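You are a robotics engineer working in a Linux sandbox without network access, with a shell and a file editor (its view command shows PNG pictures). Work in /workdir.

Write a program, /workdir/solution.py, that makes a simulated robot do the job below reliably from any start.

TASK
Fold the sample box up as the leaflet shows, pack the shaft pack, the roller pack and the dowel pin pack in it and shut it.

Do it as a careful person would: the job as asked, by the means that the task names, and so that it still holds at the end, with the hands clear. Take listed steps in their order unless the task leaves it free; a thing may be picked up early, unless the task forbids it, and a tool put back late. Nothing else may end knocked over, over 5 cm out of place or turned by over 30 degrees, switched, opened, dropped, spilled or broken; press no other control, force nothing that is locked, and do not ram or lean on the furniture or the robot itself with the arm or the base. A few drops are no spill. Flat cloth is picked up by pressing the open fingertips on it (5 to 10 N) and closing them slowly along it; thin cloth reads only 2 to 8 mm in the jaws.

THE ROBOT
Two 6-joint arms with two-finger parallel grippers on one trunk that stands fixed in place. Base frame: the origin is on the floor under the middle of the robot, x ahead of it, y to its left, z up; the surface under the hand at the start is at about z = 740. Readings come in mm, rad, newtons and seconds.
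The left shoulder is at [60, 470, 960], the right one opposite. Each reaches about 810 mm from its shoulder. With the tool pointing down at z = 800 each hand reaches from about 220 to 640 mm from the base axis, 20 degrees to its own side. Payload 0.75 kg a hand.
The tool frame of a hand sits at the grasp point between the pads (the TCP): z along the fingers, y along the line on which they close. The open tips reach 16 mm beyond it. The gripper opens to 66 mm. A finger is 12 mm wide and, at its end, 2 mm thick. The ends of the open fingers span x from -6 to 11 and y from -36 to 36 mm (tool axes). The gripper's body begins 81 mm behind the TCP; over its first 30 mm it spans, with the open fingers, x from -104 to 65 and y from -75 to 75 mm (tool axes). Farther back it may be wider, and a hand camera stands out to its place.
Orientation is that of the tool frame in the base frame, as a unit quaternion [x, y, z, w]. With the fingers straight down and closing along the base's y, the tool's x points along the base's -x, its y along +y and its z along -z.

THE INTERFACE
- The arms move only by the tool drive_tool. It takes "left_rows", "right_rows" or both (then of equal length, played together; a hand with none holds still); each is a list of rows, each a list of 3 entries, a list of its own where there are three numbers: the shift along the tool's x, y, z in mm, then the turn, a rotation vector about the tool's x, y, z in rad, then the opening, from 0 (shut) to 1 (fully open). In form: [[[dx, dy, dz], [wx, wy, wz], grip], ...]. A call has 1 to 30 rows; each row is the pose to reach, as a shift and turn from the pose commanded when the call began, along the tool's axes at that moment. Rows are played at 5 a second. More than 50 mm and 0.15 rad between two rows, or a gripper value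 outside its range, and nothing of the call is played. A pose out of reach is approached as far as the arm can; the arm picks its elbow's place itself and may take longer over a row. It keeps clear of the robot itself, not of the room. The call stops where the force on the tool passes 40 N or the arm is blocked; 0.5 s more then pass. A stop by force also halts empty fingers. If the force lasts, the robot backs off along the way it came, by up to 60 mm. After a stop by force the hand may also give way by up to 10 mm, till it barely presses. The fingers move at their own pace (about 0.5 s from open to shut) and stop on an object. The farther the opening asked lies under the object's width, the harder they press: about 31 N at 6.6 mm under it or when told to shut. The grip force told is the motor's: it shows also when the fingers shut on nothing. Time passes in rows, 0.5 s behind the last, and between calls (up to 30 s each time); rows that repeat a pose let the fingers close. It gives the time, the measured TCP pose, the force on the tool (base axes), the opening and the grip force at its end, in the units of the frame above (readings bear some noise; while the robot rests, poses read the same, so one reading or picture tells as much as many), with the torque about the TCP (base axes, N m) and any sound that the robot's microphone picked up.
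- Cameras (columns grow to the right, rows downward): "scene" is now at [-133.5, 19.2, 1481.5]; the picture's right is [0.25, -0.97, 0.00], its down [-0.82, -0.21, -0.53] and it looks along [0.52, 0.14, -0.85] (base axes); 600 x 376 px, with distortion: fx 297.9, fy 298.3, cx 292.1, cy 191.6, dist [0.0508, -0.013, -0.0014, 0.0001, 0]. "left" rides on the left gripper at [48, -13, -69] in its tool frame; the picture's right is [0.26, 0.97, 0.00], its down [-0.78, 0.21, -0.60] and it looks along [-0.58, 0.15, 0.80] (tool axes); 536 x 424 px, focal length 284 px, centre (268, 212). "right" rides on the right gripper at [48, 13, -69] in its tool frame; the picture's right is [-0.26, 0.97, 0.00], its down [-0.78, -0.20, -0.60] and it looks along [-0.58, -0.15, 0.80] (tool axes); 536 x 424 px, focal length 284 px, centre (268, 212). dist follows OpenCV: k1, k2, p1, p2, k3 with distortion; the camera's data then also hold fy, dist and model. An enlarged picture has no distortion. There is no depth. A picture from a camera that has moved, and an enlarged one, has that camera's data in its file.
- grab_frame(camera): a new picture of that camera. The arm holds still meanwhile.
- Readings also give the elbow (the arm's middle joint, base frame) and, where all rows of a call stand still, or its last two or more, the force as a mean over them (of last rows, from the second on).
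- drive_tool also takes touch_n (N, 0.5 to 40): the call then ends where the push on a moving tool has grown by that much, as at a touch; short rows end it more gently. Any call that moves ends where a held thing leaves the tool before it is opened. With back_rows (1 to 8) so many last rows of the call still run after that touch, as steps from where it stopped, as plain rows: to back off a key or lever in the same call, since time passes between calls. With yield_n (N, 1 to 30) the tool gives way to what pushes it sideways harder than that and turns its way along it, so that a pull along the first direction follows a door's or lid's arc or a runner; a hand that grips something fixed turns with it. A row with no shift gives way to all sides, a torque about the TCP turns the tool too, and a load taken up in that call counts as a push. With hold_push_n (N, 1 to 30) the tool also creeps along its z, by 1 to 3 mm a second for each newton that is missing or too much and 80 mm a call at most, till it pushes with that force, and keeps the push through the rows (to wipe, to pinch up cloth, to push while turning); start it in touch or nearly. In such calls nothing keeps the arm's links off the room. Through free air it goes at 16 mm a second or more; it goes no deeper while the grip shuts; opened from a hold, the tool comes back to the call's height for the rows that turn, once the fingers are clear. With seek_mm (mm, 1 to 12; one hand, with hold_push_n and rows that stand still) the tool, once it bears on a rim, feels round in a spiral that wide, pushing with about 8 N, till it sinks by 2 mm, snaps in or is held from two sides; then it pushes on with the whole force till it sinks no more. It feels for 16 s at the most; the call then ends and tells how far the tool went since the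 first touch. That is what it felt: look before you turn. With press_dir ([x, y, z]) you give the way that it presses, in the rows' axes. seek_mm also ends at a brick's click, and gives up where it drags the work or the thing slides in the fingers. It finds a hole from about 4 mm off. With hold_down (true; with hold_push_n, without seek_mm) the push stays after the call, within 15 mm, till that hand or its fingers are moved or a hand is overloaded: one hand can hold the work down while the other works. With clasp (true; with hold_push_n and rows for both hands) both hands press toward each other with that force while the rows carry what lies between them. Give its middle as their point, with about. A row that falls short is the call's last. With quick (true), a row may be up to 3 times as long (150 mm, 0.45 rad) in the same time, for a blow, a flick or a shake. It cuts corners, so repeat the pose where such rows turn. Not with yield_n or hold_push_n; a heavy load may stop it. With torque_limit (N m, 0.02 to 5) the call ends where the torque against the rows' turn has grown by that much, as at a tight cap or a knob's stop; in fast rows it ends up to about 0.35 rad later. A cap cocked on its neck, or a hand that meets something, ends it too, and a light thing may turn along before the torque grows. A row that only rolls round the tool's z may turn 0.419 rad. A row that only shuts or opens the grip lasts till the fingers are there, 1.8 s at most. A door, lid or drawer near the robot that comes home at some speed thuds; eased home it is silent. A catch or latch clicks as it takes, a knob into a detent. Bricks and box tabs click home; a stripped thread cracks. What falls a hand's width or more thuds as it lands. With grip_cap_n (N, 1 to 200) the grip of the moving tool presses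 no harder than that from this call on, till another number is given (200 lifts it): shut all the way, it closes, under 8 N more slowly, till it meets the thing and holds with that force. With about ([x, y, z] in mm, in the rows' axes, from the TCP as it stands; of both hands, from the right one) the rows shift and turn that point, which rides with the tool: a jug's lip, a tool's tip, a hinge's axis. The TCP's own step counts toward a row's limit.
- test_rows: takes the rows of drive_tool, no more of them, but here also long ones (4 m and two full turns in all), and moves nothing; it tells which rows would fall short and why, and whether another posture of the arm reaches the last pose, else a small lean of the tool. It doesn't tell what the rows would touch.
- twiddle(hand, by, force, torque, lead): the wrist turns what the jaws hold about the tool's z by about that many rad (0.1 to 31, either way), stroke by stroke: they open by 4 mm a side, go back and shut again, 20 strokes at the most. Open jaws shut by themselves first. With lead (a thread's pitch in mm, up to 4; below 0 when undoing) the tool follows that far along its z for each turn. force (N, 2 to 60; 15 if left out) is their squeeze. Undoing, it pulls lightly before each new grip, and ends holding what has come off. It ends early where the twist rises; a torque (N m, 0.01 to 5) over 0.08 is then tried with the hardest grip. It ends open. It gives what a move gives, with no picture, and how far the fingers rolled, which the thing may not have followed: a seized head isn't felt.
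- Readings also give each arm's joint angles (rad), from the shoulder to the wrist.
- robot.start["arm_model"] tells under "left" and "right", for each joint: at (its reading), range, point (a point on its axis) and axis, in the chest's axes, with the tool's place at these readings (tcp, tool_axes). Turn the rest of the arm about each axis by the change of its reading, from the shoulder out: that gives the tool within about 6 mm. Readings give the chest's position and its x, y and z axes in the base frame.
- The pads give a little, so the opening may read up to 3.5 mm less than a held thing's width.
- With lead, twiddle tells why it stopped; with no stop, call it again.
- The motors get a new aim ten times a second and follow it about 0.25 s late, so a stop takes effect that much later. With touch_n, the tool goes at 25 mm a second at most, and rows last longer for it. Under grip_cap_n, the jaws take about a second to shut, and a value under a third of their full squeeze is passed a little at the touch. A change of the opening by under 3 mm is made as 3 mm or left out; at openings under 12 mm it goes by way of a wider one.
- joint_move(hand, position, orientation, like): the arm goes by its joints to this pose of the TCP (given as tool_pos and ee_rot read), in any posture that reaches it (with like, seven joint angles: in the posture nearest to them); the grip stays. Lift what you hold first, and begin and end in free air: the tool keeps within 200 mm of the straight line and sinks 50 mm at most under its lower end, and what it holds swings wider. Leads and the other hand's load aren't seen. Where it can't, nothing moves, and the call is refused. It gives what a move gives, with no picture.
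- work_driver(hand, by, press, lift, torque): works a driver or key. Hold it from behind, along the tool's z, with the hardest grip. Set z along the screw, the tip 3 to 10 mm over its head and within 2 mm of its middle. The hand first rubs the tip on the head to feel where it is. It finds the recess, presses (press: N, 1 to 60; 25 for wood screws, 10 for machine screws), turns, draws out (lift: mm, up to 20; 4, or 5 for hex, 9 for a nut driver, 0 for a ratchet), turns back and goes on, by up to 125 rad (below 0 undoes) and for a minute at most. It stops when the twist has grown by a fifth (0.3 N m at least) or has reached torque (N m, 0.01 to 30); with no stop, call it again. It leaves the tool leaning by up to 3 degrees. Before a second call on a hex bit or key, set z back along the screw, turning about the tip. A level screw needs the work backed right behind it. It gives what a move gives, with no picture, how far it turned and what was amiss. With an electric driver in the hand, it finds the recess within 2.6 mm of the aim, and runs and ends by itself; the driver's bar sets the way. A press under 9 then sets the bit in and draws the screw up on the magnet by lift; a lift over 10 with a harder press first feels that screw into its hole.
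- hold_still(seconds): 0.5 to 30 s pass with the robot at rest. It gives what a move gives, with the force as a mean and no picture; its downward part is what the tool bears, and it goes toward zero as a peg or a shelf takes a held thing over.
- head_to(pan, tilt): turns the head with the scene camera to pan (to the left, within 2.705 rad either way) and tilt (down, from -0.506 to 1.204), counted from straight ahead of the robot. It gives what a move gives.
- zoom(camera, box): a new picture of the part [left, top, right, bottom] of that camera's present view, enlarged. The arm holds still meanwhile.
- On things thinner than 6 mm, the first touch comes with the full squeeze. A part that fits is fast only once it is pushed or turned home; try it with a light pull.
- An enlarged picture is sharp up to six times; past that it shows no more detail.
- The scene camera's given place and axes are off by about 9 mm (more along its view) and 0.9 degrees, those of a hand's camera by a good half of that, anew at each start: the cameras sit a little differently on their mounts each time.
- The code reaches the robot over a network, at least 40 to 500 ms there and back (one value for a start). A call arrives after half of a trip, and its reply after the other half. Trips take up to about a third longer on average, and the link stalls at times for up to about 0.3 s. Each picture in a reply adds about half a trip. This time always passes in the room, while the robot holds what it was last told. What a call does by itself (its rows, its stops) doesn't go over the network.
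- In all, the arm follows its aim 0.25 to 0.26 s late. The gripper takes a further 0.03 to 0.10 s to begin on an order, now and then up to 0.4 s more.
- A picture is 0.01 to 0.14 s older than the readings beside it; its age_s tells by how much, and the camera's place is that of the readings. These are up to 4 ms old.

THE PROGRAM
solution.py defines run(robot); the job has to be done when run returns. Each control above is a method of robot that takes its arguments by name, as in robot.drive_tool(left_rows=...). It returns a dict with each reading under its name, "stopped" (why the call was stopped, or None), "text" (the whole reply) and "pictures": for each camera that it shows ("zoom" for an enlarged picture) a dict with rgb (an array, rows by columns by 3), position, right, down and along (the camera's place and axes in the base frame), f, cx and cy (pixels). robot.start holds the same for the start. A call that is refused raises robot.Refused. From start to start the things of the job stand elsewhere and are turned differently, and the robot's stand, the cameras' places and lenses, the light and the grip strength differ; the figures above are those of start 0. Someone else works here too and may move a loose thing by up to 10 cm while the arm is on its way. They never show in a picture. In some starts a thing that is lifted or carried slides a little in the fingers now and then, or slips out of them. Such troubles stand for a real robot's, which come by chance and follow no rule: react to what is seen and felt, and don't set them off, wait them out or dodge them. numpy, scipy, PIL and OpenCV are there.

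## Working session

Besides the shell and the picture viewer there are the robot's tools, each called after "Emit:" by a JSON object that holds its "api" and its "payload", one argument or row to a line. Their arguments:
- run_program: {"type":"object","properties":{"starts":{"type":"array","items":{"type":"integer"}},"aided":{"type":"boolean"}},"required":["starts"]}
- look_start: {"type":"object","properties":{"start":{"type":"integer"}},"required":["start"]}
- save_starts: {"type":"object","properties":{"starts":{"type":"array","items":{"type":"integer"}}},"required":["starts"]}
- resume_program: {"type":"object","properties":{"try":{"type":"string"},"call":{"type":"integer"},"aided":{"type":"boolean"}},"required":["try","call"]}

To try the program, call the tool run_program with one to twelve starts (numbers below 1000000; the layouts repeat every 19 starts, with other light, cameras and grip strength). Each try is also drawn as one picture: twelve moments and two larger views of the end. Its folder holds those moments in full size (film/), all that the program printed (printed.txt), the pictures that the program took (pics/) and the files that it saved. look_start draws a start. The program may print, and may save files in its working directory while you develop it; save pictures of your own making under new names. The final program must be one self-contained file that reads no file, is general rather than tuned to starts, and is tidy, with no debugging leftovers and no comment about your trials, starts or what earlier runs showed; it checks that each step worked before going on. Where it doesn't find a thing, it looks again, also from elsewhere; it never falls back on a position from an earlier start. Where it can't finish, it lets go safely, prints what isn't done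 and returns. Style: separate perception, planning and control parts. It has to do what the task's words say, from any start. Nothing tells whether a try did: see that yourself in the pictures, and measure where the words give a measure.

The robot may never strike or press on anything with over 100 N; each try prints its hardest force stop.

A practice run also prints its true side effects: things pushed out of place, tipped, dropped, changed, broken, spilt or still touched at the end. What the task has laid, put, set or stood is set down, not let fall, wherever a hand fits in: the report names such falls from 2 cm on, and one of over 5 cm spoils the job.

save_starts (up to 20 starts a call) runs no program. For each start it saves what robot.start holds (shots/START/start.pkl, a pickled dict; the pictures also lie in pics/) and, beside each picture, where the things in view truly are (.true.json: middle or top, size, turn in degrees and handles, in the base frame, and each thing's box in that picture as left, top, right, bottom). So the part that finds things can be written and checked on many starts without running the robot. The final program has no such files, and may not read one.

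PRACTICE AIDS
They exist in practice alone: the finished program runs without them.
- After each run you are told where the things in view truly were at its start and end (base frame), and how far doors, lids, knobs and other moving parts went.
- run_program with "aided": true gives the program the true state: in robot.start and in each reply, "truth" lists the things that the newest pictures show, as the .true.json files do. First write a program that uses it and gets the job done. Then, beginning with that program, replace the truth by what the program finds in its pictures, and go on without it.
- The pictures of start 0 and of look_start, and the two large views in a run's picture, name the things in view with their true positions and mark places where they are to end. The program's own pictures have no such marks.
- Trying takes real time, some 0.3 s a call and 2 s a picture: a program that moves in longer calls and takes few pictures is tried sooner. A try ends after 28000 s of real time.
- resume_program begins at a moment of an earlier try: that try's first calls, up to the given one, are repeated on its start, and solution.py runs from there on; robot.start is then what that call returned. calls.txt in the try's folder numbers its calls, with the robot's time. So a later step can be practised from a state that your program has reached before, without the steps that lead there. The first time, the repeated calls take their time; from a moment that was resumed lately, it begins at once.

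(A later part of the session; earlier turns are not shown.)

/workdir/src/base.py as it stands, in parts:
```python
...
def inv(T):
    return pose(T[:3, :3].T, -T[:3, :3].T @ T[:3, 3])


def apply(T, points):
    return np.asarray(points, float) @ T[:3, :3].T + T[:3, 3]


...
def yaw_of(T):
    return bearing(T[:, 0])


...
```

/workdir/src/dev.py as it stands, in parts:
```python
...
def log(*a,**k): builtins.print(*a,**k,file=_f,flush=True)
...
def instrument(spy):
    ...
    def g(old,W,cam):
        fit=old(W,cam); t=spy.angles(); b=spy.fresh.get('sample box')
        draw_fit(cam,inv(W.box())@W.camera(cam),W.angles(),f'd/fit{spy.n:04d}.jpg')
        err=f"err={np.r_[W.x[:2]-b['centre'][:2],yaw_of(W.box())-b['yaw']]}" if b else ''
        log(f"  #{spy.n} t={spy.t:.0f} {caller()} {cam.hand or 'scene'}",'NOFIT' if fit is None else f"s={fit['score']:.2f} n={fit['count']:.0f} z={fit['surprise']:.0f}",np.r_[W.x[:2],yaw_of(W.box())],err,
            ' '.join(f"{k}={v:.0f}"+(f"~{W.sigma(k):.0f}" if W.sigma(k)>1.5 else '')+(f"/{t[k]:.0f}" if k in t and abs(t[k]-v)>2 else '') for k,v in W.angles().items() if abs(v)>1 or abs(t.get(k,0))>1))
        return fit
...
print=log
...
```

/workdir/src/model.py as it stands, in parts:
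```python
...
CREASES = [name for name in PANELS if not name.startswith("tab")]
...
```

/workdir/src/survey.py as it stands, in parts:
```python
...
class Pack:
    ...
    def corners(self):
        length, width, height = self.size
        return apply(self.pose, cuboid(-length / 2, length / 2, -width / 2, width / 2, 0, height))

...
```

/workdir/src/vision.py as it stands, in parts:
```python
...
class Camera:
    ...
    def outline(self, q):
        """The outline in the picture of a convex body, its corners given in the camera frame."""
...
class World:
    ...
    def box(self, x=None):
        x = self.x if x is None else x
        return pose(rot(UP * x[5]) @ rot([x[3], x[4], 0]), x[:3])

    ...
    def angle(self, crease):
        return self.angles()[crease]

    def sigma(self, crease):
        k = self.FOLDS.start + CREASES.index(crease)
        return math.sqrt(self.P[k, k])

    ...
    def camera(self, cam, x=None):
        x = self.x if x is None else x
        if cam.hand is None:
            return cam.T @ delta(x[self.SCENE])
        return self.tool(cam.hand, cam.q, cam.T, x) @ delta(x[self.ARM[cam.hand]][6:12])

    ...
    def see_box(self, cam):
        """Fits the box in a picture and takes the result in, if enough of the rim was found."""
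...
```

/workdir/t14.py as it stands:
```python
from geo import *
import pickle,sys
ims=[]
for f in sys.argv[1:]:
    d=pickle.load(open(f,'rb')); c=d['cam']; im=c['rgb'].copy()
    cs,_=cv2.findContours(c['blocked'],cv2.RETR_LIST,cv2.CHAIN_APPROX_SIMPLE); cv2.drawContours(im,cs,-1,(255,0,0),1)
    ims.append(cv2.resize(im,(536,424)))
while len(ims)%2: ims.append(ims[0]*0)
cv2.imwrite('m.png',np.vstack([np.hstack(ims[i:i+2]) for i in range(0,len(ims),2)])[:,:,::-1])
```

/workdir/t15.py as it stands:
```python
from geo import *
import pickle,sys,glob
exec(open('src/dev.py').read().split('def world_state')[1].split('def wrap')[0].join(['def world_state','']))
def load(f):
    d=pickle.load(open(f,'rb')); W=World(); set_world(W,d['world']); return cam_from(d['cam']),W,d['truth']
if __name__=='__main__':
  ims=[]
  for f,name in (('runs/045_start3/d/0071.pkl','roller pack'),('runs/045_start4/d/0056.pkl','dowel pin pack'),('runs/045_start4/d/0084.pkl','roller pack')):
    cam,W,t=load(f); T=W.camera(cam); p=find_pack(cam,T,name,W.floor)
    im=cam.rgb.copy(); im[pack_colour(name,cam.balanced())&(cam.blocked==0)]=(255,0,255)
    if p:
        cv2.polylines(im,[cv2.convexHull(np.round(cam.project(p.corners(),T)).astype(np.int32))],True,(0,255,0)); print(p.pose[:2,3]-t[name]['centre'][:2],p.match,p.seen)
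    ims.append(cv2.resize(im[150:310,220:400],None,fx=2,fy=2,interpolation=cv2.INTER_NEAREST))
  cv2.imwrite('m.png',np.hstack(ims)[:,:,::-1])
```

```bash
cd /workdir && cat > mv_ <<'E'
#!/bin/bash
# mv_ RUN START from to: log with single moves
sed -n "/$3/,/$4/p" /workdir/runs/$(printf %03d $1)_start$2/log.txt | sed -E "s/ (${X:-side|ear[BF]})[LR]=[-0-9~\/]+//g; s/ +/ /g; s/\[ /[/g; s/ \]/]/g; s/ [a-z_]+:([0-9]+)/ \1/" | cut -c1-${W:-130} | head -${5:-40}
E
chmod +x mv_; X=earB W=170 ./mv_ 49 10 "^> fold_knee" "^> drag" 32;  X=earB W=170 ./mv_ 49 0 "^> roll_front" "^> seat"
```

```text
> fold_knee #253 t=400
 .255 1729 r tip=[-0.3 -215.1 39.] d=[-0.3 -1.3 0.5] f=[0.4 0.5 -0.3] w=2.9
 .256 1730 r tip=[-0.6 -109.7 10.8] d=[-0.6 -1.8 3.6] f=[2.4 3.4 -5.8] w=2.3
 .257 1731 r tip=[-0.5 -109.5 7.5] d=[-0.5 -1.6 0.3] f=[-0.4 -0.2 -5.6] w=3.5
 .258 1732 r tip=[0.6 -198.2 40.2] d=[0.6 -1.4 0.6] f=[-0.1 0.3 -0.6] w=2.9
 .259 1570 r tip=[-1.4 -199.2 104.9] d=[-1.4 -2.4 -0.1] f=[0.2 0.6 1.6] w=2.9
 .261 1572 r tip=[-26.9 -225. 105.] d=[-0.6 -1. 0.3] f=[1. 1.2 -2.3] w=66.1
 #262 t=418 2048 right s=0.91 n=43 z=0 [404.1 16. -1.8] err=[-3.9 -3. -0.8] front=10~6 top=6~8/10 inner=80~12/85 sideR=86 earFR=88~5/84 sideL=81/83 earFL=88~5/85
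 #263 t=418 2049 scene s=0.91 n=151 z=1 [404.1 16.1 -1.7] err=[-3.9 -2.9 -0.7] front=8 top=6~8/10 inner=80~12/85 sideR=85 earFR=88~5/84 sideL=81/83 earFL=88~5/85
> roll_front #263 t=418
 .265 1740 r tip=[29.3 -181.1 48.9] d=[-0.7 -2.1 -0.2] f=[-1.5 -1.2 3.1] w=66.1
 .266 1741 r tip=[28.3 -132.7 25.6] d=[-1.7 -3.8 1.5] f=[2.4 2.9 -2.] w=65.8
 .267 1742 r tip=[31.7 -130.5 25.1] d=[1.7 -1.6 1.] f=[4. 4.9 -4.4] w=65.8
 .268 1742 r tip=[32.4 -129.6 25.2] d=[2.4 -0.6 1.2] f=[4.7 6.1 -6.2] w=65.5
 .269 1742 r tip=[32.5 -129.5 25.1] d=[2.5 -0.5 1.1] f=[5. 6.9 -6.9] w=65.5
 .270 1743 r tip=[34.1 -71.2 28.2] d=[4.1 4.1 8.5] f=[-2.8 -3. -2.7] w=18.6
 .271 1744 r tip=[34.1 -75.1 25.5] d=[4.1 4.9 12.] f=[-1.2 -1.4 -6.] w=10.4
 .272 1749 r tip=[34.1 -75.5 25.] d=[4.1 4.5 11.5] f=[-1.2 -1.4 -6.] w=9.9
 -> True
> seat_front #272 t=436
 .273 1570 l tip=[0. 51.5 103.8] d=[-0.2 0.5 -1.2] f=[-3.6 3.8 2.7] w=1.4
 .275 1572 l tip=[-28.5 166.7 103.8] d=[-2.2 2.7 -0.9] f=[2. -1.7 -0.4] w=66.1
 .277 1759 l tip=[-73.6 -73.7 67.8] d=[-1.6 0.7 -0.2] f=[0.5 -0.7 0.4] w=0.0
 .278 1760 l tip=[-71.8 -75. 68.1] d=[0.2 -0.6 0.1] f=[1.2 -1.8 -0.9] w=0.0
 .279 1761 l tip=[-75.7 -65.2 38.6] d=[-3.7 9.2 -18.4] f=[-1.1 1.6 0.1] w=0.0
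 .280 1764 l tip=[-75.7 -65.1 38.6] d=[-3.7 9.3 -18.4] f=[-1.3 2. -12.] w=0.0
 .281 1764 l tip=[-75.6 -65. 38.6] d=[-3.6 9.4 -18.5] f=[-1.5 2.4 -19.7] w=0.0
 .282 1766 r tip=[47. -80.1 13.] d=[-3. -0.1 -0.5] f=[0.7 0.3 0.9] w=65.5
 .283 1767 l tip=[-71.7 13.2 74.2] d=[0.3 2.6 0.1] f=[0.1 -0.7 0.8] w=0.0
 .284 1570 l tip=[-71.9 12.5 106.] d=[0.1 1.9 1.] f=[0.5 -1.2 1.] w=0.0
 .286 1572 l tip=[-29.2 165.8 103.5] d=[-2.9 1.8 -1.1] f=[1.5 -1.2 1.] w=66.1
 .287 1769 r tip=[52.5 -81.3 105.3] d=[2.5 -1.3 0.3] f=[0.2 0.8 -2.2] w=65.5
> roll_front #351 t=527
 .353 1740 r tip=[29.5 -181.5 48.6] d=[-0.5 -2.5 -0.4] f=[-2.2 -1.4 3.2] w=65.9
 .354 1741 r tip=[29.9 -132.6 22.7] d=[-0.1 -3.7 -1.4] f=[-0.5 0.3 1.7] w=65.9
 .355 1742 r tip=[31.1 -129.9 23.3] d=[1.1 -0.9 -0.8] f=[-1.8 -0.5 2.3] w=65.9
 .356 1742 r tip=[30.9 -128.9 24.2] d=[0.9 0.1 0.2] f=[0.4 1.4 -1.3] w=65.9
 .357 1743 r tip=[34.6 -70.8 31.] d=[4.6 4.5 11.3] f=[-0.5 -0.6 -7.4] w=21.2
 .358 1744 r tip=[34.6 -75. 28.] d=[4.6 5. 14.5] f=[-1.8 -1.8 -6.2] w=11.5
 .359 1749 r tip=[34.6 -75.9 26.7] d=[4.6 4.1 13.2] f=[-1.3 -1.1 -6.1] w=9.7
 -> True
> seat_front #359 t=544
```

```bash
cd /workdir && python3 - <<'E'
import re,glob
for f in sorted(glob.glob('runs/04[89]_start*/log.txt')):
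    for blk in open(f).read().split('> roll_front')[1:]:
        if '> seat_front' not in blk: continue
        a,b=blk.split('> seat_front')[:2]
        print(f[5:-8],re.findall(r'tip=(\[.*?\]).*w=(.*)',a)[-1],end=' ')
        for l in b.split('\n')[:22]:
            m=re.search(r'seat_front:\d+ l tip=\[(.*?)\].*f=\[(.*?)\]',l)
            if m and float(m[1].split()[1])<-30: print('|',*m[1].split()[1:],'f',*[round(float(x)) for x in m[2].split()[1:]],end=' ')
            if 'click' in l: print('CLICK',end=' ')
        print()
E
grep -n "def seat" -A22 bak/src/*.py | cut -c1-170 | head -50
```

```text
048_start0 ('[ 27.5 -76.6  20.8]', '9.0') | -73.9 66.5 f 0 2 | -76. 67.1 f -1 1 | -74.5 57.6 f 0 -12 CLICK | -74.2 55.5 f 1 -23 | -77.8 67.5 f 0 -8 | -77.8 67.5 f 0 -8 
048_start3 ('[ 25.1 -71.7  20.8]', '21.2') | -68.2 66.7 f -2 0 | -70.9 67. f -2 0 | -61.2 38.9 f 0 -1 | -60.3 37.5 f 1 -12 | -59.4 36.9 f 2 -19 
048_start5 ('[ 28.6 -77.3  20.9]', '9.6') | -75.9 70.5 f -3 -1 | -76.9 71. f -4 -2 | -76.4 61.7 f -2 -14 CLICK | -76. 60. f -1 -27 
049_start0 ('[ 34.6 -75.9  26.7]', '9.7') | -73.1 67.2 f 1 4 | -76.8 68.8 f 0 2 | -77. 67.1 f 3 4 | -75.3 66.6 f 1 3 | -74.7 58. f 0 -12 | -73.8 56.2 f 2 -23 CLICK | -66.2 38.8 f 0 -22 
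049_start10 ('[ 34.1 -75.5  25. ]', '9.9') | -73.7 67.8 f -1 0 | -75. 68.1 f -2 -1 | -65.2 38.6 f 2 0 | -65.1 38.6 f 2 -12 | -65. 38.6 f 2 -20 
049_start10 ('[ 31.2 -73.9  25.4]', '7.8') | -71.1 67.7 f 2 3 | -72.3 68.5 f -1 1 | -60.6 31.7 f 0 2 | -52.1 13.8 f 1 -1 | -47.4 6.7 f 0 -3 
049_start10 ('[ 32.2 -78.   21.3]', '8.4') | -73.6 68.5 f 0 3 | -76.6 68.4 f -1 2 | -77. 68.2 f -1 1 | -77.4 68.4 f -2 0 | -74.5 56.4 f 2 -10 | -74.2 55.7 f 2 -22 | -73.8 55.3 f 3 -29 CLICK 
049_start3 ('[ 33.5 -77.5  21.3]', '9.0') | -73.4 67.9 f -3 0 | -76.9 67.6 f -3 0 | -75.4 58. f -1 -13 CLICK | -73.7 56.2 f -1 -25 
049_start5 ('[ 33.5 -77.3  20.5]', '9.6') | -73.3 67.3 f 2 4 | -75.8 67.5 f 1 4 | -76.9 67.6 f 0 2 | -78.1 69.5 f -4 -1 | -77.4 61.8 f -1 -16 CLICK | -76.8 60.3 f 0 -26 
bak/src/job.py:155:    def seat_front(self, holder, presser):
bak/src/job.py-156-        C = self.control
bak/src/job.py-157-        self.lift_off(presser, mm=65)
bak/src/job.py-158-        wall = apply(inv(self.world.box()) @ C.tool(holder), (0, 0, TIP))
bak/src/job.py-159-        R = self.world.box()[:3, :3] @ rot(-Y_AXIS * math.radians(28)) @ aim(-90, 6)
bak/src/job.py-160-        T, away = (pressing(self.at(-72, wall[1] + v, z), R) for v, z in ((1.5, 59), (90, 80)))
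bak/src/job.py-161-        show(C, 'free', holder); self.peek()
bak/src/job.py-162-        C.go(presser, Step(away, 0), raised(T, 8))
bak/src/job.py-163-        C.settle(presser, 1.0, level=True)
bak/src/job.py-164-        C.go(presser, T, Step(raised(T, -3), force=-12 * UP), step=4, hold=1)
bak/src/job.py-165-        show(C, 'press'); self.peek()
bak/src/job.py-166-        C.go(presser, Step(force=-24 * UP), hold=1)
bak/src/job.py-167-        show(C, 'press'); self.peek()
bak/src/job.py-168-        C.go(holder, Step(width=24), hold=1)
bak/src/job.py-169-        show(C, 'opened'); self.peek()
bak/src/job.py-170-        C.go(presser, Step(force=np.zeros(3)), raised(T, 10), away)
bak/src/job.py-171-        self.peek()
bak/src/job.py-172-        self.inspect(presser, 0, 40)
bak/src/job.py-173-        C.go(holder, raised(C.goal(holder), 90))
bak/src/job.py-174-        self.peek()
bak/src/job.py-175-
bak/src/job.py-176-    def grip_box(self):
bak/src/job.py-177-        """The right hand takes the box by its front wall."""
```

```bash
cd /workdir && W=150 ./mv_ 49 10 "#550 " "^> put_pack" 22; grep -h "pack scene\|pack right" runs/049_start10/log.txt | head -12 | tail -7 | cut -c1-140
```

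```text
 #550 t=866 2084 right s=0.88 n=38 z=1 [372.3 -54.7 1.1] err=[-4.7 -1.7 -0.9] front=89 top=80~2 inner=99~2 back=27 lid=-2 flap=61~2 wingR=91/94 wingL=
 #552 shaft pack right [538.9 -350.8 740. 0.2] m=0.98 seen=1.00 h=24.0 err=[-6.1 -1.8 0.2] z=752.0
> take_pack [538.9 -350.8 765.1 0.2 0.] [538.9 -350.8 765.1 0.2 0.] 66.0 24.0 76 #552 t=869
 .554 1794 r tip=[159.2 -300.8 45.7] d=[-1.6 -1.5 1.6] f=[0.7 0.4 -0.3] w=66.1
 .555 1794 r tip=[157. -298.6 42.7] d=[-3.8 0.7 -1.5] f=[0.2 0. 0.5] w=66.1
 .556 1794 r tip=[159.9 -298.8 41.5] d=[-1. 0.5 -2.7] f=[-0.2 -0.2 3.1] w=66.1
 EXTRA 557 ['stopped in row 3 (right hand): the force on the tool passed its limit at 40 N (the readings are from after the stop); the commanded pose 
 .558 1795 r tip=[166.1 -297.7 25.5] d=[5.3 1.5 16.4] f=[6.5 1.4 -16.2] w=66.1
 .558 1795 r tip=[166.1 -297.7 25.5] d=[5.3 1.5 16.4] f=[6.5 1.4 -16.2] w=66.1
 .559 1796 r tip=[169.5 -308.2 25.4] d=[8.7 -8.9 16.2] f=[2.7 2.4 -13.5] w=0.0
 .560 1798 r tip=[165.3 -298.7 117.8] d=[4.5 0.5 8.7] f=[1.4 0.5 -9.1] w=65.8
 -> False
 #562 shaft pack right [620.3 -381.9 740. 174.4] m=0.98 seen=1.00 h=24.0 err=[-4.7 -1.9 -0.6] z=752.0
 #564 shaft pack right [620.1 -381.9 740. 174.5] m=0.98 seen=1.00 h=24.0 err=[-4.9 -1.9 -0.5] z=752.0
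 #566 t=887 2084 right s=0.88 n=37 z=1 [372.2 -54.8 1.1] err=[-4.8 -1.8 -0.9] front=89 top=80~2 inner=99~2 back=27 lid=-2 flap=61~2 wingR=91/94 wingL=
 #568 shaft pack right [620. -381.7 740. 174.4] m=0.98 seen=1.00 h=24.0 err=[-5. -1.7 -0.6] z=752.0
> take_pack [620. -381.7 765.1 -5.6 0.] [575.5 -388.7 765.1 -5.6 0.] 66.0 24.0 76 #568 t=890
 .570 1794 r tip=[240.4 -334. 43.4] d=[-1.1 -2.4 -0.7] f=[-0.2 0.4 1.5] w=65.8
 .571 1794 r tip=[239.2 -329.8 42.1] d=[-2.4 1.8 -2.] f=[-4.7 -0.6 3.5] w=65.8
 .572 1794 r tip=[238.2 -332. 40.2] d=[-3.3 -0.4 -3.9] f=[-1.9 -0.1 3.8] w=65.8
 .573 1794 r tip=[241.4 -331.7 40.9] d=[-0.2 -0.1 -3.2] f=[-1.2 -0. 2.8] w=65.8
 .574 1795 r tip=[240.5 -332.3 8.1] d=[-1. -0.8 -1.] f=[1.6 0.3 -1.1] w=65.8
  #54 roller pack right [ 477.8 -211.2  740.   159.5] m=0.95 seen=1.00 h=28.0 err=[-3.2 -2.2 -0.5] z=754.0
  #73 roller pack right [ 476.1 -276.7  740.    -0.4] m=0.96 seen=1.00 h=28.0 err=[-3.9 -1.7 -0.4] z=754.0
  #75 shaft pack right [ 570.5 -216.   740.    97.1] m=0.98 seen=1.00 h=24.0 err=[-5.5 -0.   0.1] z=752.0
  #92 shaft pack right [ 539.9 -350.   740.     0.2] m=0.98 seen=1.00 h=24.0 err=[-5.1 -1.   0.2] z=752.0
  #512 shaft pack scene [ 538.2 -351.   740.    -0. ] m=0.92 seen=1.00 h=24.0 err=[-6.8 -2.  -0. ] z=752.0
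  #512 roller pack scene [ 472.9 -278.7  740.    -1.6] m=0.90 seen=1.00 h=28.0 err=[-5.1 -2.7 -2.6] z=754.0
  #512 dowel pin pack scene [ 280.3 -286.2  740.    -0.6] m=0.96 seen=1.00 h=20.0 err=[-4.7 -2.2 -0.6] z=750.0
```

```bash
cd /workdir && grep -c NOFIT runs/049*/log.txt; grep -h "NOFIT\|MENDED\|Trying" runs/049_start{10,5}/log.txt | cut -c1-130; python3 - <<'E'
import cv2,numpy as np
ims=[cv2.imread(f'/workdir/runs/049_start0/d/fit{n:04d}.jpg') for n in (520,474,553,680)]
ims=[cv2.resize(i,(536,424)) for i in ims]
cv2.imwrite('/workdir/m.png',np.vstack([np.hstack(ims[:2]),np.hstack(ims[2:])]))
E
```

```text
runs/049_start0/log.txt:3
runs/049_start10/log.txt:4
runs/049_start3/log.txt:0
runs/049_start5/log.txt:6
  #289 t=463 fold_front:2048 right NOFIT [404.1  16.1  -1.7] err=[29.1  7.1 -5.7] front=52~8 top=40~15/29 inner=75~20/80 sideR=85 
  MENDED {'top': (29.1, 2), 'inner': (80.1, 2)}
  #349 t=548 fold_front:2048 right NOFIT [401.8  -0.4   1.5] err=[ -4.2 -64.4  -1.5] front=52~8 top=40~15/34 inner=75~20/86 sideR=
  MENDED {'inner': (85.6, 2)}
  MENDED {'top': (80.0, 2), 'front': (89.6, 2), 'inner': (99.1, 2)}
  #496 t=784 bend:2007 left NOFIT [407.2   0.6   1.6] err=[-3.8 -9.4 -0.4] base=22~4 front=90~2 top=80~2 inner=99~2 back=0/23 flap
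  #499 t=784 bend:2007 left NOFIT [407.2   0.8   1.6] err=[-3.8 -9.2 -0.4] base=22~4 front=90~2 top=80~2 inner=99~2 back=0/23 flap
Trying again, since the box isn't in sight.
Trying again, since the roller pack isn't in sight.
  MENDED {'earBR': (90.1, 2)}
  #571 t=971 bend:2007 left NOFIT [ 432.7 -102.     6.9] err=[  3.7 -14.   -0.1] base=27~4 front=90 top=79/76 inner=101 back=0/24 
  #574 t=971 bend:2007 left NOFIT [ 433.2 -100.7    6.9] err=[  4.2 -12.7  -0.1] base=27~4 front=90 top=79/76 inner=101 back=0/24 
Trying again, since the box isn't in sight.
Trying again, since the roller pack isn't in sight.
  #767 t=1284 shut:2102 scene NOFIT [ 432.1 -102.5    6.8] err=[ 2.1 -5.5 -0.2] front=90 top=79 inner=101 back=90~2 lid=51~2 flap=
  #769 t=1284 find_box:797 scene NOFIT [ 432.1 -102.5    6.8] err=[ 2.1 -5.5 -0.2] front=90 top=79 inner=101 back=90~2 lid=51~2 fl
Trying again, since the box isn't in sight.
  #774 t=1289 start_over:2123 scene NOFIT [ 432.1 -102.5    6.8] err=[ 2.1 -5.5 -0.2] front=90 top=79 inner=101 back=90~2 lid=51~2
  #776 t=1289 find_box:797 scene NOFIT [ 432.1 -102.5    6.8] err=[ 2.1 -5.5 -0.2] front=90 top=79 inner=101 back=90~2 lid=51~2 fl
```

View /workdir/m.png

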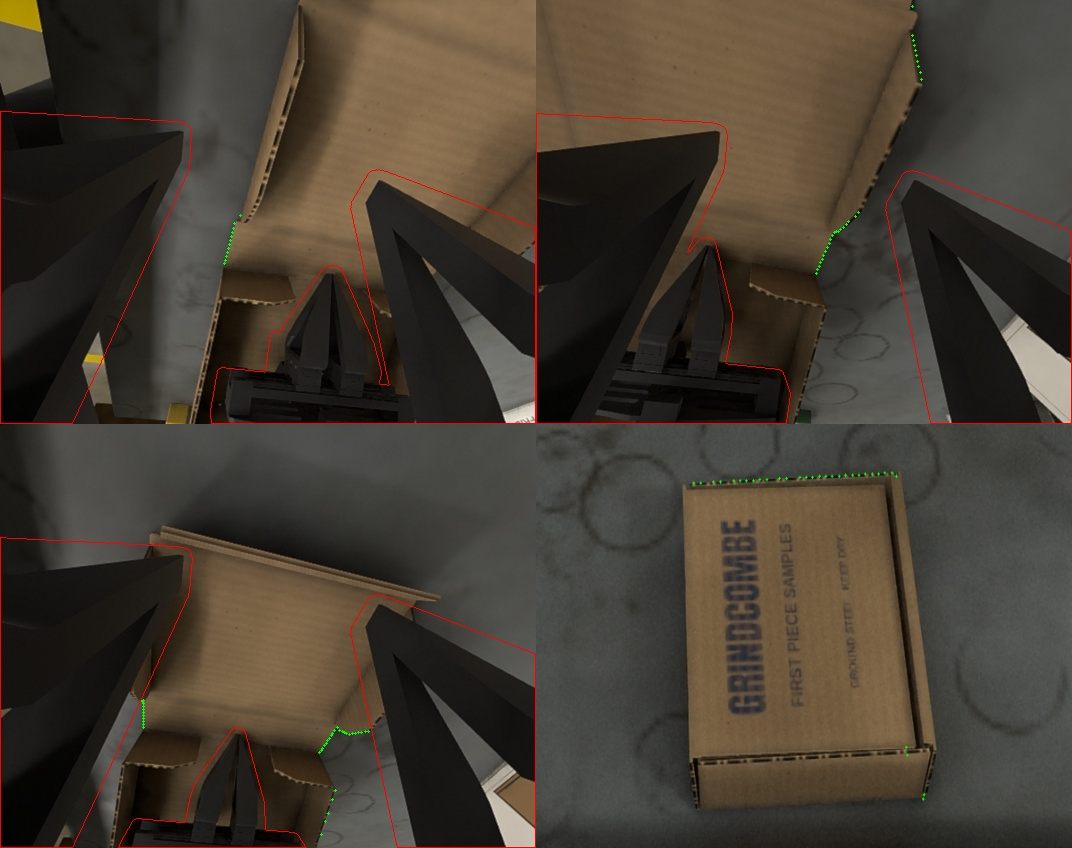

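```bash
cd /workdir && for s in 10 5; do ./lg 49 $s . 400 | grep -B9 -A4 "roller pack isn" | cut -c1-120; done; X="side|ear[BF]|wing" W=150 ./mv_ 49 5 "^> swing_lid" "leave_lid" 30; ./mv_ 49 0 "^> tuck" "leave_lid" 30 | tail -8;./mv_ 49 10 "^> tuck" "leave_lid" 30 | tail -8;  tail -1 runs/049_start5/log.txt
```

```text
 #630 roller pack scene [336.8 -72.3 743. 90.5] m=0.84 seen=1.00 h=28.0 err=[-4.2 -3.3 -1.5] z=757.0
 #632 roller pack right None TRUE [341.0, -69.0, 757.0]
 #634 roller pack scene [337.5 -71.6 743. 90.7] m=0.86 seen=1.00 h=28.0 err=[-3.5 -2.6 -1.3] z=757.0
 #636 roller pack right None TRUE [341.0, -69.0, 757.0]
 #638 roller pack scene [337.2 -71.6 743. 90.5] m=0.86 seen=1.00 h=28.0 err=[-3.8 -2.6 -1.5] z=757.0
 #640 roller pack right None TRUE [341.0, -69.0, 757.0]
 #642 roller pack scene [337.2 -71.8 743. 90.4] m=0.85 seen=1.00 h=28.0 err=[-3.8 -2.8 -1.6] z=757.0
 #644 roller pack right None TRUE [341.0, -69.0, 757.0]
 #646 roller pack scene [337.6 -71.7 743. 90.9] m=0.86 seen=1.00 h=28.0 err=[-3.4 -2.7 -1.1] z=757.0
Trying again, since the roller pack isn't in sight.
 #651 t=1007 start_over scene s=0.79 n=78 z=0 [372.4 -55. 1.1] err=[-4.6 -2. -0.9] front=89 top=80~2 inner=99~2 back=27 
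 #652 shaft pack scene [366.4 -9.9 743. 1.2] m=0.92 seen=0.89 h=24.0 err=[-7.6 -2.9 -0.8] z=755.0
 #652 roller pack scene [336.8 -71.8 743. 90.5] m=0.85 seen=1.00 h=28.0 err=[-4.2 -2.8 -1.5] z=757.0
 #652 dowel pin pack scene [ 280.5 -286.1 740. -0.8] m=0.96 seen=1.00 h=20.0 err=[-4.5 -2.1 -0.8] z=750.0
 #677 roller pack scene [ 398.7 -121.9 743. 97.4] m=0.90 seen=1.00 h=28.0 err=[ 2.7 -5.9 0.4] z=757.0
 #679 roller pack right None TRUE [396.0, -116.0, 757.0]
 #681 roller pack scene [ 398.4 -122. 743. 96.1] m=0.90 seen=1.00 h=28.0 err=[ 2.4 -6. -0.9] z=757.0
 #683 roller pack right None TRUE [396.0, -116.0, 757.0]
 #685 roller pack scene [ 397.6 -122.1 743. 99. ] m=0.90 seen=1.00 h=28.0 err=[ 1.6 -6.1 2. ] z=757.0
 #687 roller pack right None TRUE [396.0, -116.0, 757.0]
 #689 roller pack scene [ 399. -121.9 743. 97. ] m=0.95 seen=1.00 h=28.0 err=[ 3. -5.9 -0. ] z=757.0
 #691 roller pack right None TRUE [396.0, -116.0, 757.0]
 #693 roller pack scene [ 399.1 -121.8 743. 96.9] m=0.95 seen=1.00 h=28.0 err=[ 3.1 -5.8 -0.1] z=757.0
Trying again, since the roller pack isn't in sight.
 #698 t=1166 start_over scene s=0.73 n=73 z=1 [ 432.7 -102.2 6.6] err=[ 2.7 -6.2 -0.4] F back=26 flap=65~5/62 wingR=93 w
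 #699 shaft pack scene [421.6 -56.8 743. 5.5] m=0.92 seen=0.83 h=24.0 err=[-0.4 -6.8 -1.5] z=755.0
 #699 roller pack scene [ 399.1 -121.6 743. 97.1] m=0.95 seen=1.00 h=28.0 err=[ 3.1 -5.6 0.1] z=757.0
 #699 dowel pin pack scene [ 277.9 -286.2 740. 179.1] m=0.96 seen=1.00 h=20.0 err=[ 2.9 -4.2 -0.9] z=750.0
> swing_lid #748 t=1243
 .750 1830 l tip=[-1.1 317.4 22.3] d=[-1.1 0.9 0.3] f=[-0.7 0.9 3.9] w=0.0
 .752 1831 l tip=[-2. 71.2 76.5] d=[-2. -1.6 3.1] f=[-0.4 -1.8 -0.7] w=66.0
 .753 1832 l tip=[1.2 58.1 67.6] d=[1.2 -0.7 3.1] f=[0.5 -3.1 -2.7] w=66.0
 #754 t=1259 2097 scene s=0.84 n=46 z=2 [432.1 -102.5 6.8] err=[2.1 -5.5 -0.2] front=90 top=79/76 inner=101 back=90~2 lid=51~2 flap=63~2
> tuck_flap #754 t=1259
 .756 1841 r tip=[-1.6 -49.7 123.4] d=[-1.6 -0.7 2.8] f=[-0.1 -0.2 -0.3] w=66.0
 .757 1842 r tip=[-2.6 -51. 116.2] d=[-2.6 -2. -4.4] f=[0.1 -0. 0.5] w=66.0
 .758 1842 r tip=[-0.8 -49.2 118.6] d=[-0.8 -0.1 -2.] f=[0.4 0.2 -1.] w=66.0
 .759 1842 r tip=[1. -48.1 120.7] d=[1. 0.9 0.1] f=[0.4 0.1 -1.] w=66.0
 EXTRA 760 ['stopped in row 20 (right hand): the held thing left the tool; the commanded pose is now the measured one']
 .760 1843 r tip=[1.5 -49.1 68.7] d=[1.5 -3.6 0.9] f=[0.6 0.1 -5.7] w=33.8
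 .761 1844 r tip=[2.2 -62.5 73.1] d=[2.2 -0.1 5.2] f=[-1.4 -0.8 -1.9] w=65.8
 .762 1845 r tip=[2.2 -60.4 68.5] d=[2.2 2.8 9.5] f=[1.2 0.8 -7.] w=65.8
 -> False
> leave_lid #762 t=1276
 .670 1842 r tip=[-0.3 -49.4 119.5] d=[-0.3 -0.4 -1.] f=[-0.6 -0.7 0.4] w=65.9
 .671 1843 r tip=[1.5 -49.4 69.5] d=[1.5 -4. 1.7] f=[1.2 3.3 -2.] w=32.8
 .672 1844 r tip=[-0.8 -60.7 71.4] d=[-0.8 1.7 3.4] f=[1.1 1. -3.7] w=65.9
 .673 1845 r tip=[-0.9 -62.6 61.2] d=[-0.9 0.6 2.2] f=[1.1 1.1 -3.2] w=65.9
 .674 1848 r tip=[-1.7 -64.4 47.9] d=[-1.7 -0.9 -0.1] f=[0. -0.2 -1.5] w=65.9
 .675 1849 r tip=[-3.5 -67.4 42.8] d=[-3.5 -3.9 -5.2] f=[-1.3 -1.3 -1.7] w=65.9
 -> True
> leave_lid #675 t=1027
 .711 1842 r tip=[-0.4 -49. 119.9] d=[-0.4 0. -0.7] f=[0.5 0.6 -1.] w=66.1
 .712 1843 r tip=[1.1 -49.5 67.6] d=[1.1 -4.1 -0.2] f=[-1.6 0.6 1.9] w=33.6
 .713 1844 r tip=[-1.3 -61.6 69.7] d=[-1.3 0.8 1.8] f=[-0.9 -1.4 0.4] w=66.1
 .714 1845 r tip=[-0.8 -62.3 60.6] d=[-0.8 0.9 1.7] f=[1.2 1.2 -2.3] w=66.1
 .715 1848 r tip=[-1.2 -63.4 47.3] d=[-1.2 0.1 -0.7] f=[-0.4 -0.7 -0.7] w=66.1
 .716 1849 r tip=[-3.2 -65.7 43.5] d=[-3.2 -2.2 -4.6] f=[-0.5 -0.6 -4.1] w=66.1
 -> True
> leave_lid #716 t=1109
END 1289.1 [430.0, -97.0, 741.0] 7.0 0 
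```

```bash
cd /workdir && python3 t14.py runs/049_start5/d/{0679,0754,0767}.pkl runs/049_start10/d/0632.pkl
```

```text
(no output)
```

View /workdir/m.png

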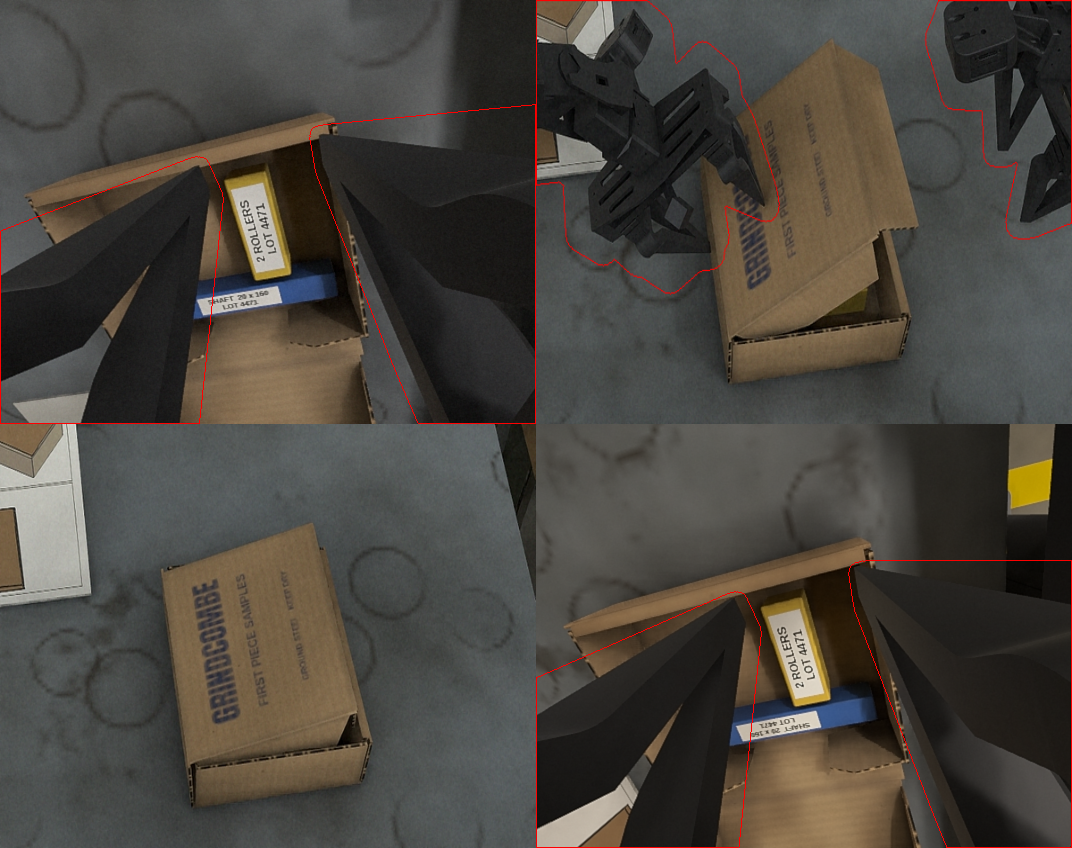

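```bash
cd /workdir; python3 - <<'E'
import pickle,glob
for s in (5,0,10):
  for f in sorted(glob.glob(f'runs/049_start{s}/d/*.pkl'))[-(8 if s==5 else 3):][:3]:
    t=pickle.load(open(f,'rb'))['truth']; print(f[9:],{k[:9]:v['now'] for k,v in t.items() if 'now' in v and 'ear' not in k},{k[:3]:v['centre'] for k,v in t.items() if 'pack' in k or k=='sample box'})
E
cat > t20.py <<'E'
from t15 import *
for f in ('runs/049_start5/d/0679.pkl','runs/049_start10/d/0632.pkl','runs/049_start0/d/0633.pkl'):
    cam,W,t=load(f); T=W.camera(cam); p=W.packs['roller pack']
    m=cv2.fillConvexPoly(np.zeros_like(cam.blocked),cam.outline(apply(inv(T),p.corners())),1)
    r,g,b=np.moveaxis(cam.smooth,-1,0); free=cam.blocked==0; brown=(r-b>0.25*r)&free&(r>25)
    for n,k in (('pack',cv2.erode(m,np.ones((7,7)))>0),('card',cv2.dilate(m,np.ones((21,21)))==0)):
        k=k&brown
        print(n,k.sum(),*[np.round(np.percentile(x[k],[1,10,50,90,99])*100).astype(int) for x in ((g-b)/(r+1e-6),(g-b)/(r-b+1e-6),r/100)])
E
python3 t20.py
```

```text
start5/d/0748.pkl {'wall top': 76.5, 'front wal': 89.6, 'inner wal': 102.5, 'left side': 88.8, 'right sid': 88.8, 'back wall': 25.9, 'left lid ': 93.8, 'lid': -0.2, 'right lid': 95.2} {'sam': [430.0, -96.0, 741.0], 'sha': [421.0, -50.0, 755.0], 'rol': [396.0, -116.0, 757.0], 'dow': [460.0, -109.0, 753.0]}
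start5/d/0754.pkl {'back wall': 90.5, 'lid': 51.9, 'right lid': 95.2, 'left lid ': 93.8, 'wall top': 76.5, 'lid flap': 61.8, 'right sid': 88.8, 'left side': 88.7, 'front wal': 89.6} {'sam': [430.0, -97.0, 741.0], 'sha': [421.0, -50.0, 755.0], 'rol': [396.0, -116.0, 757.0], 'dow': [460.0, -109.0, 753.0]}
start5/d/0767.pkl {} {'sam': [430.0, -97.0, 741.0], 'sha': [421.0, -50.0, 755.0], 'rol': [396.0, -116.0, 757.0], 'dow': [460.0, -109.0, 753.0]}
start0/d/0659.pkl {'wall top': 76.4, 'front wal': 89.6, 'inner wal': 102.6, 'left side': 88.6, 'right sid': 88.7, 'back wall': 25.9, 'lid flap': 63.5, 'left lid ': 91.9} {'sam': [364.0, -48.0, 741.0], 'sha': [360.0, -1.0, 755.0], 'rol': [331.0, -64.0, 757.0], 'dow': [395.0, -58.0, 753.0]}
start0/d/0665.pkl {'back wall': 90.5, 'lid': 51.4, 'right lid': 92.0, 'left lid ': 91.9, 'wall top': 76.4, 'lid flap': 63.5, 'right sid': 88.7, 'left side': 88.6, 'front wal': 89.6} {'sam': [364.0, -48.0, 741.0], 'sha': [360.0, -1.0, 755.0], 'rol': [331.0, -64.0, 757.0], 'dow': [395.0, -58.0, 753.0]}
start0/d/0680.pkl {} {'sam': [364.0, -48.0, 741.0], 'sha': [360.0, -1.0, 755.0], 'rol': [332.0, -64.0, 757.0], 'dow': [395.0, -58.0, 753.0]}
start10/d/0702.pkl {'wall top': 81.1, 'front wal': 89.5, 'inner wal': 98.0, 'left side': 88.8, 'right sid': 88.8, 'back wall': 25.4, 'left lid ': 89.5, 'lid': -0.5, 'lid flap': 61.1} {'sam': [377.0, -54.0, 741.0], 'sha': [372.0, -8.0, 755.0], 'rol': [341.0, -71.0, 757.0], 'dow': [408.0, -66.0, 753.0]}
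start10/d/0708.pkl {'back wall': 90.5, 'lid': 54.7, 'left lid ': 89.5, 'right lid': 93.4, 'lid flap': 61.1, 'left side': 88.8, 'wall top': 81.1, 'right sid': 88.8, 'front wal': 89.5} {'sam': [377.0, -54.0, 741.0], 'sha': [373.0, -8.0, 755.0], 'rol': [341.0, -71.0, 757.0], 'dow': [408.0, -66.0, 753.0]}
start10/d/0721.pkl {} {'sam': [377.0, -54.0, 741.0], 'sha': [372.0, -8.0, 755.0], 'rol': [341.0, -71.0, 757.0], 'dow': [408.0, -67.0, 753.0]}
pack 1580 [18 32 48 52 60] [56 62 73 75 76] [ 32  37 152 174 185]
card 29502 [14 18 20 37 45] [46 49 51 55 60] [ 27  36 112 138 144]
pack 1534 [18 28 49 54 62] [62 65 72 75 76] [ 33  39 140 193 203]
card 33174 [14 19 21 44 85] [48 50 52 57 85] [ 28  41 116 148 184]
pack 1439 [20 33 48 52 60] [63 68 74 75 76] [ 44  66 179 221 231]
card 33512 [14 18 19 37 43] [48 50 52 55 58] [ 29  45 126 163 170]
```

```bash
cd /workdir && cat geo.py; cat > t21.py <<'E'
"""refits all dumped box pictures of the given runs; saves results to /tmp/fit_<tag>.pkl"""
import os; os.environ['OMP_NUM_THREADS']='1'
from t15 import *
import re,multiprocessing as mp
TN=eval(re.search(r'TN=(\{.*\})',open('src/dev.py').read())[1])
def one(f):
    cam,W,t=load(f); b=t.get('sample box'); fit=W.see_box(cam); tr={TN[k]:v['now'] for k,v in t.items() if k in TN}
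    if 'back' in tr: tr['back']-=W.angle('base')
    return f,dict(hand=cam.hand,fit=fit and (fit['score'],fit['count'],fit['surprise']),pose=np.r_[W.x[:2],yaw_of(W.box())],ang={k:(W.angle(k),W.sigma(k),v) for k,v in tr.items() if W.sigma(k)>0.1})
if __name__=='__main__':
    fs=[f.replace('/fit','/')[:-3]+'pkl' for r in sys.argv[2:] for f in sorted(glob.glob(f'runs/{r}/d/fit*.jpg')) if int(f[-8:-4])>80]
    with mp.Pool(2) as p: R=dict(p.map(one,fs))
    pickle.dump(R,open(f'/tmp/fit_{sys.argv[1]}.pkl','wb'))
    print(len(R),'nofit',[f[9:] for f,r in R.items() if not r['fit']])
    F=np.array([r['fit'] for r in R.values() if r['fit']]); print('score/count/z pct 1,10,50,90,99\n',np.round(np.percentile(F,[1,10,50,90,99],axis=0).T,2))
    for k in CREASES:
        A=np.array([r['ang'][k] for r in R.values() if k in r['ang'] and r['fit']])
        if len(A) and 'ear' not in k: e=A[:,0]-A[:,2]; print(k,len(A),f'bias {e.mean():.1f} rms {np.sqrt((e**2).mean()):.1f} max {abs(e).max():.0f} sig {A[:,1].mean():.1f}',end=' | ')
E
time python3 t21.py old '049_*'
```

```text
"""static clearance helper: from geo import *"""
import numpy as np
from scipy.spatial import cKDTree
exec(''.join(open(f'/workdir/src/{p}.py').read() for p in ['base','model','vision','survey','control','plan','room']))
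np.set_printoptions(suppress=True,linewidth=200,precision=1)
def surf(c,n=7):
    t=np.linspace(0,1,n);a,b,d=np.meshgrid(t,t,t,indexing='ij');m=(a%1==0)|(b%1==0)|(d%1==0);a,b,d=a[m],b[m],d[m]
    c=c.reshape(2,2,2,3);return sum(c[i,j,k]*((a if i else 1-a)*(b if j else 1-b)*(d if k else 1-d))[:,None] for i in(0,1) for j in(0,1) for k in(0,1))
BODY=np.vstack([surf(b,9) for b in HAND_BODY])
def fingers(w): return np.vstack([surf(finger_corners(s,w)[4*k:4*k+8],8) for s in(1,-1) for k in range(3)])
def links(h,q):
    p=forward(h,q)[1];t=np.linspace(0,1,15)[:,None]
    return np.vstack([p[1]+(p[2]-p[1])*t,p[2]+(p[3]-p[2])*t])
def clear(TL,wL,TR,wR):
    P={}
    for h,T,w in(('left',TL,wL),('right',TR,wR)):
        q=joints_for(h,T)
        if q is None: return None
        P[h]=(np.vstack([apply(T,BODY),apply(T,fingers(w))]),links(h,q))
    A,B=P['left'][0],P['right'][0]
    return round(cKDTree(A).query(B)[0].min()),round(min(cKDTree(P['left'][1]).query(B)[0].min(),cKDTree(P['right'][1]).query(A)[0].min())-45),round(100*0),round(100*0)
def card_dist(box,angles,pts):
    out={};fr=fold(angles)
    for n,p in PANELS.items():
        q=apply(inv(box@fr[n]),pts);a=(q[:,:2]@p.normals.T-p.offsets).max(1);b=np.abs(q[:,2]-1.5)-1.5
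        out[n]=np.where((a<0)&(b<0),np.maximum(a,b),np.hypot(np.maximum(a,0),np.maximum(b,0))).min()
    return out
def near(box,angles,T,w,lim=8):
    f=card_dist(box,angles,apply(T,fingers(w)));b=card_dist(box,angles,apply(T,BODY))
    r={k:round(v,1) for k,v in f.items() if v<lim};r.update({'B'+k:round(v) for k,v in b.items() if v<lim+6})
    z=apply(T,BODY)[:,2].min()-TABLE
    if z<15:r['table']=round(z)
    return r
264 nofit ['start0/d/0520.pkl', 'start0/d/0522.pkl', 'start0/d/0534.pkl', 'start10/d/0289.pkl', 'start10/d/0349.pkl', 'start10/d/0496.pkl', 'start10/d/0499.pkl', 'start5/d/0571.pkl', 'start5/d/0574.pkl', 'start5/d/0767.pkl', 'start5/d/0769.pkl', 'start5/d/0774.pkl', 'start5/d/0776.pkl']
score/count/z pct 1,10,50,90,99
 [[  0.7   0.8   0.9   0.9   1. ]
 [ 18.4  29.8  81.3 164.3 299.5]
 [  0.    0.2   1.1   6.5  18.8]]
front 46 bias -1.1 rms 5.8 max 37 sig 2.3 | top 55 bias 0.1 rms 6.5 max 40 sig 3.9 | inner 62 bias -2.3 rms 5.0 max 25 sig 4.1 | back 33 bias 0.6 rms 1.1 max 2 sig 1.1 | lid 26 bias -0.8 rms 1.0 max 2 sig 1.3 | flap 89 bias -0.5 rms 1.4 max 4 sig 1.5 | sideR 187 bias -2.7 rms 3.1 max 7 sig 0.5 | wingR 60 bias -1.9 rms 2.0 max 4 sig 1.0 | sideL 173 bias -3.0 rms 4.6 max 8 sig 1.4 | wingL 58 bias 1.7 rms 3.1 max 7 sig 2.6 | 
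real	0m12.792s
user	0m23.516s
sys	0m0.559s
```

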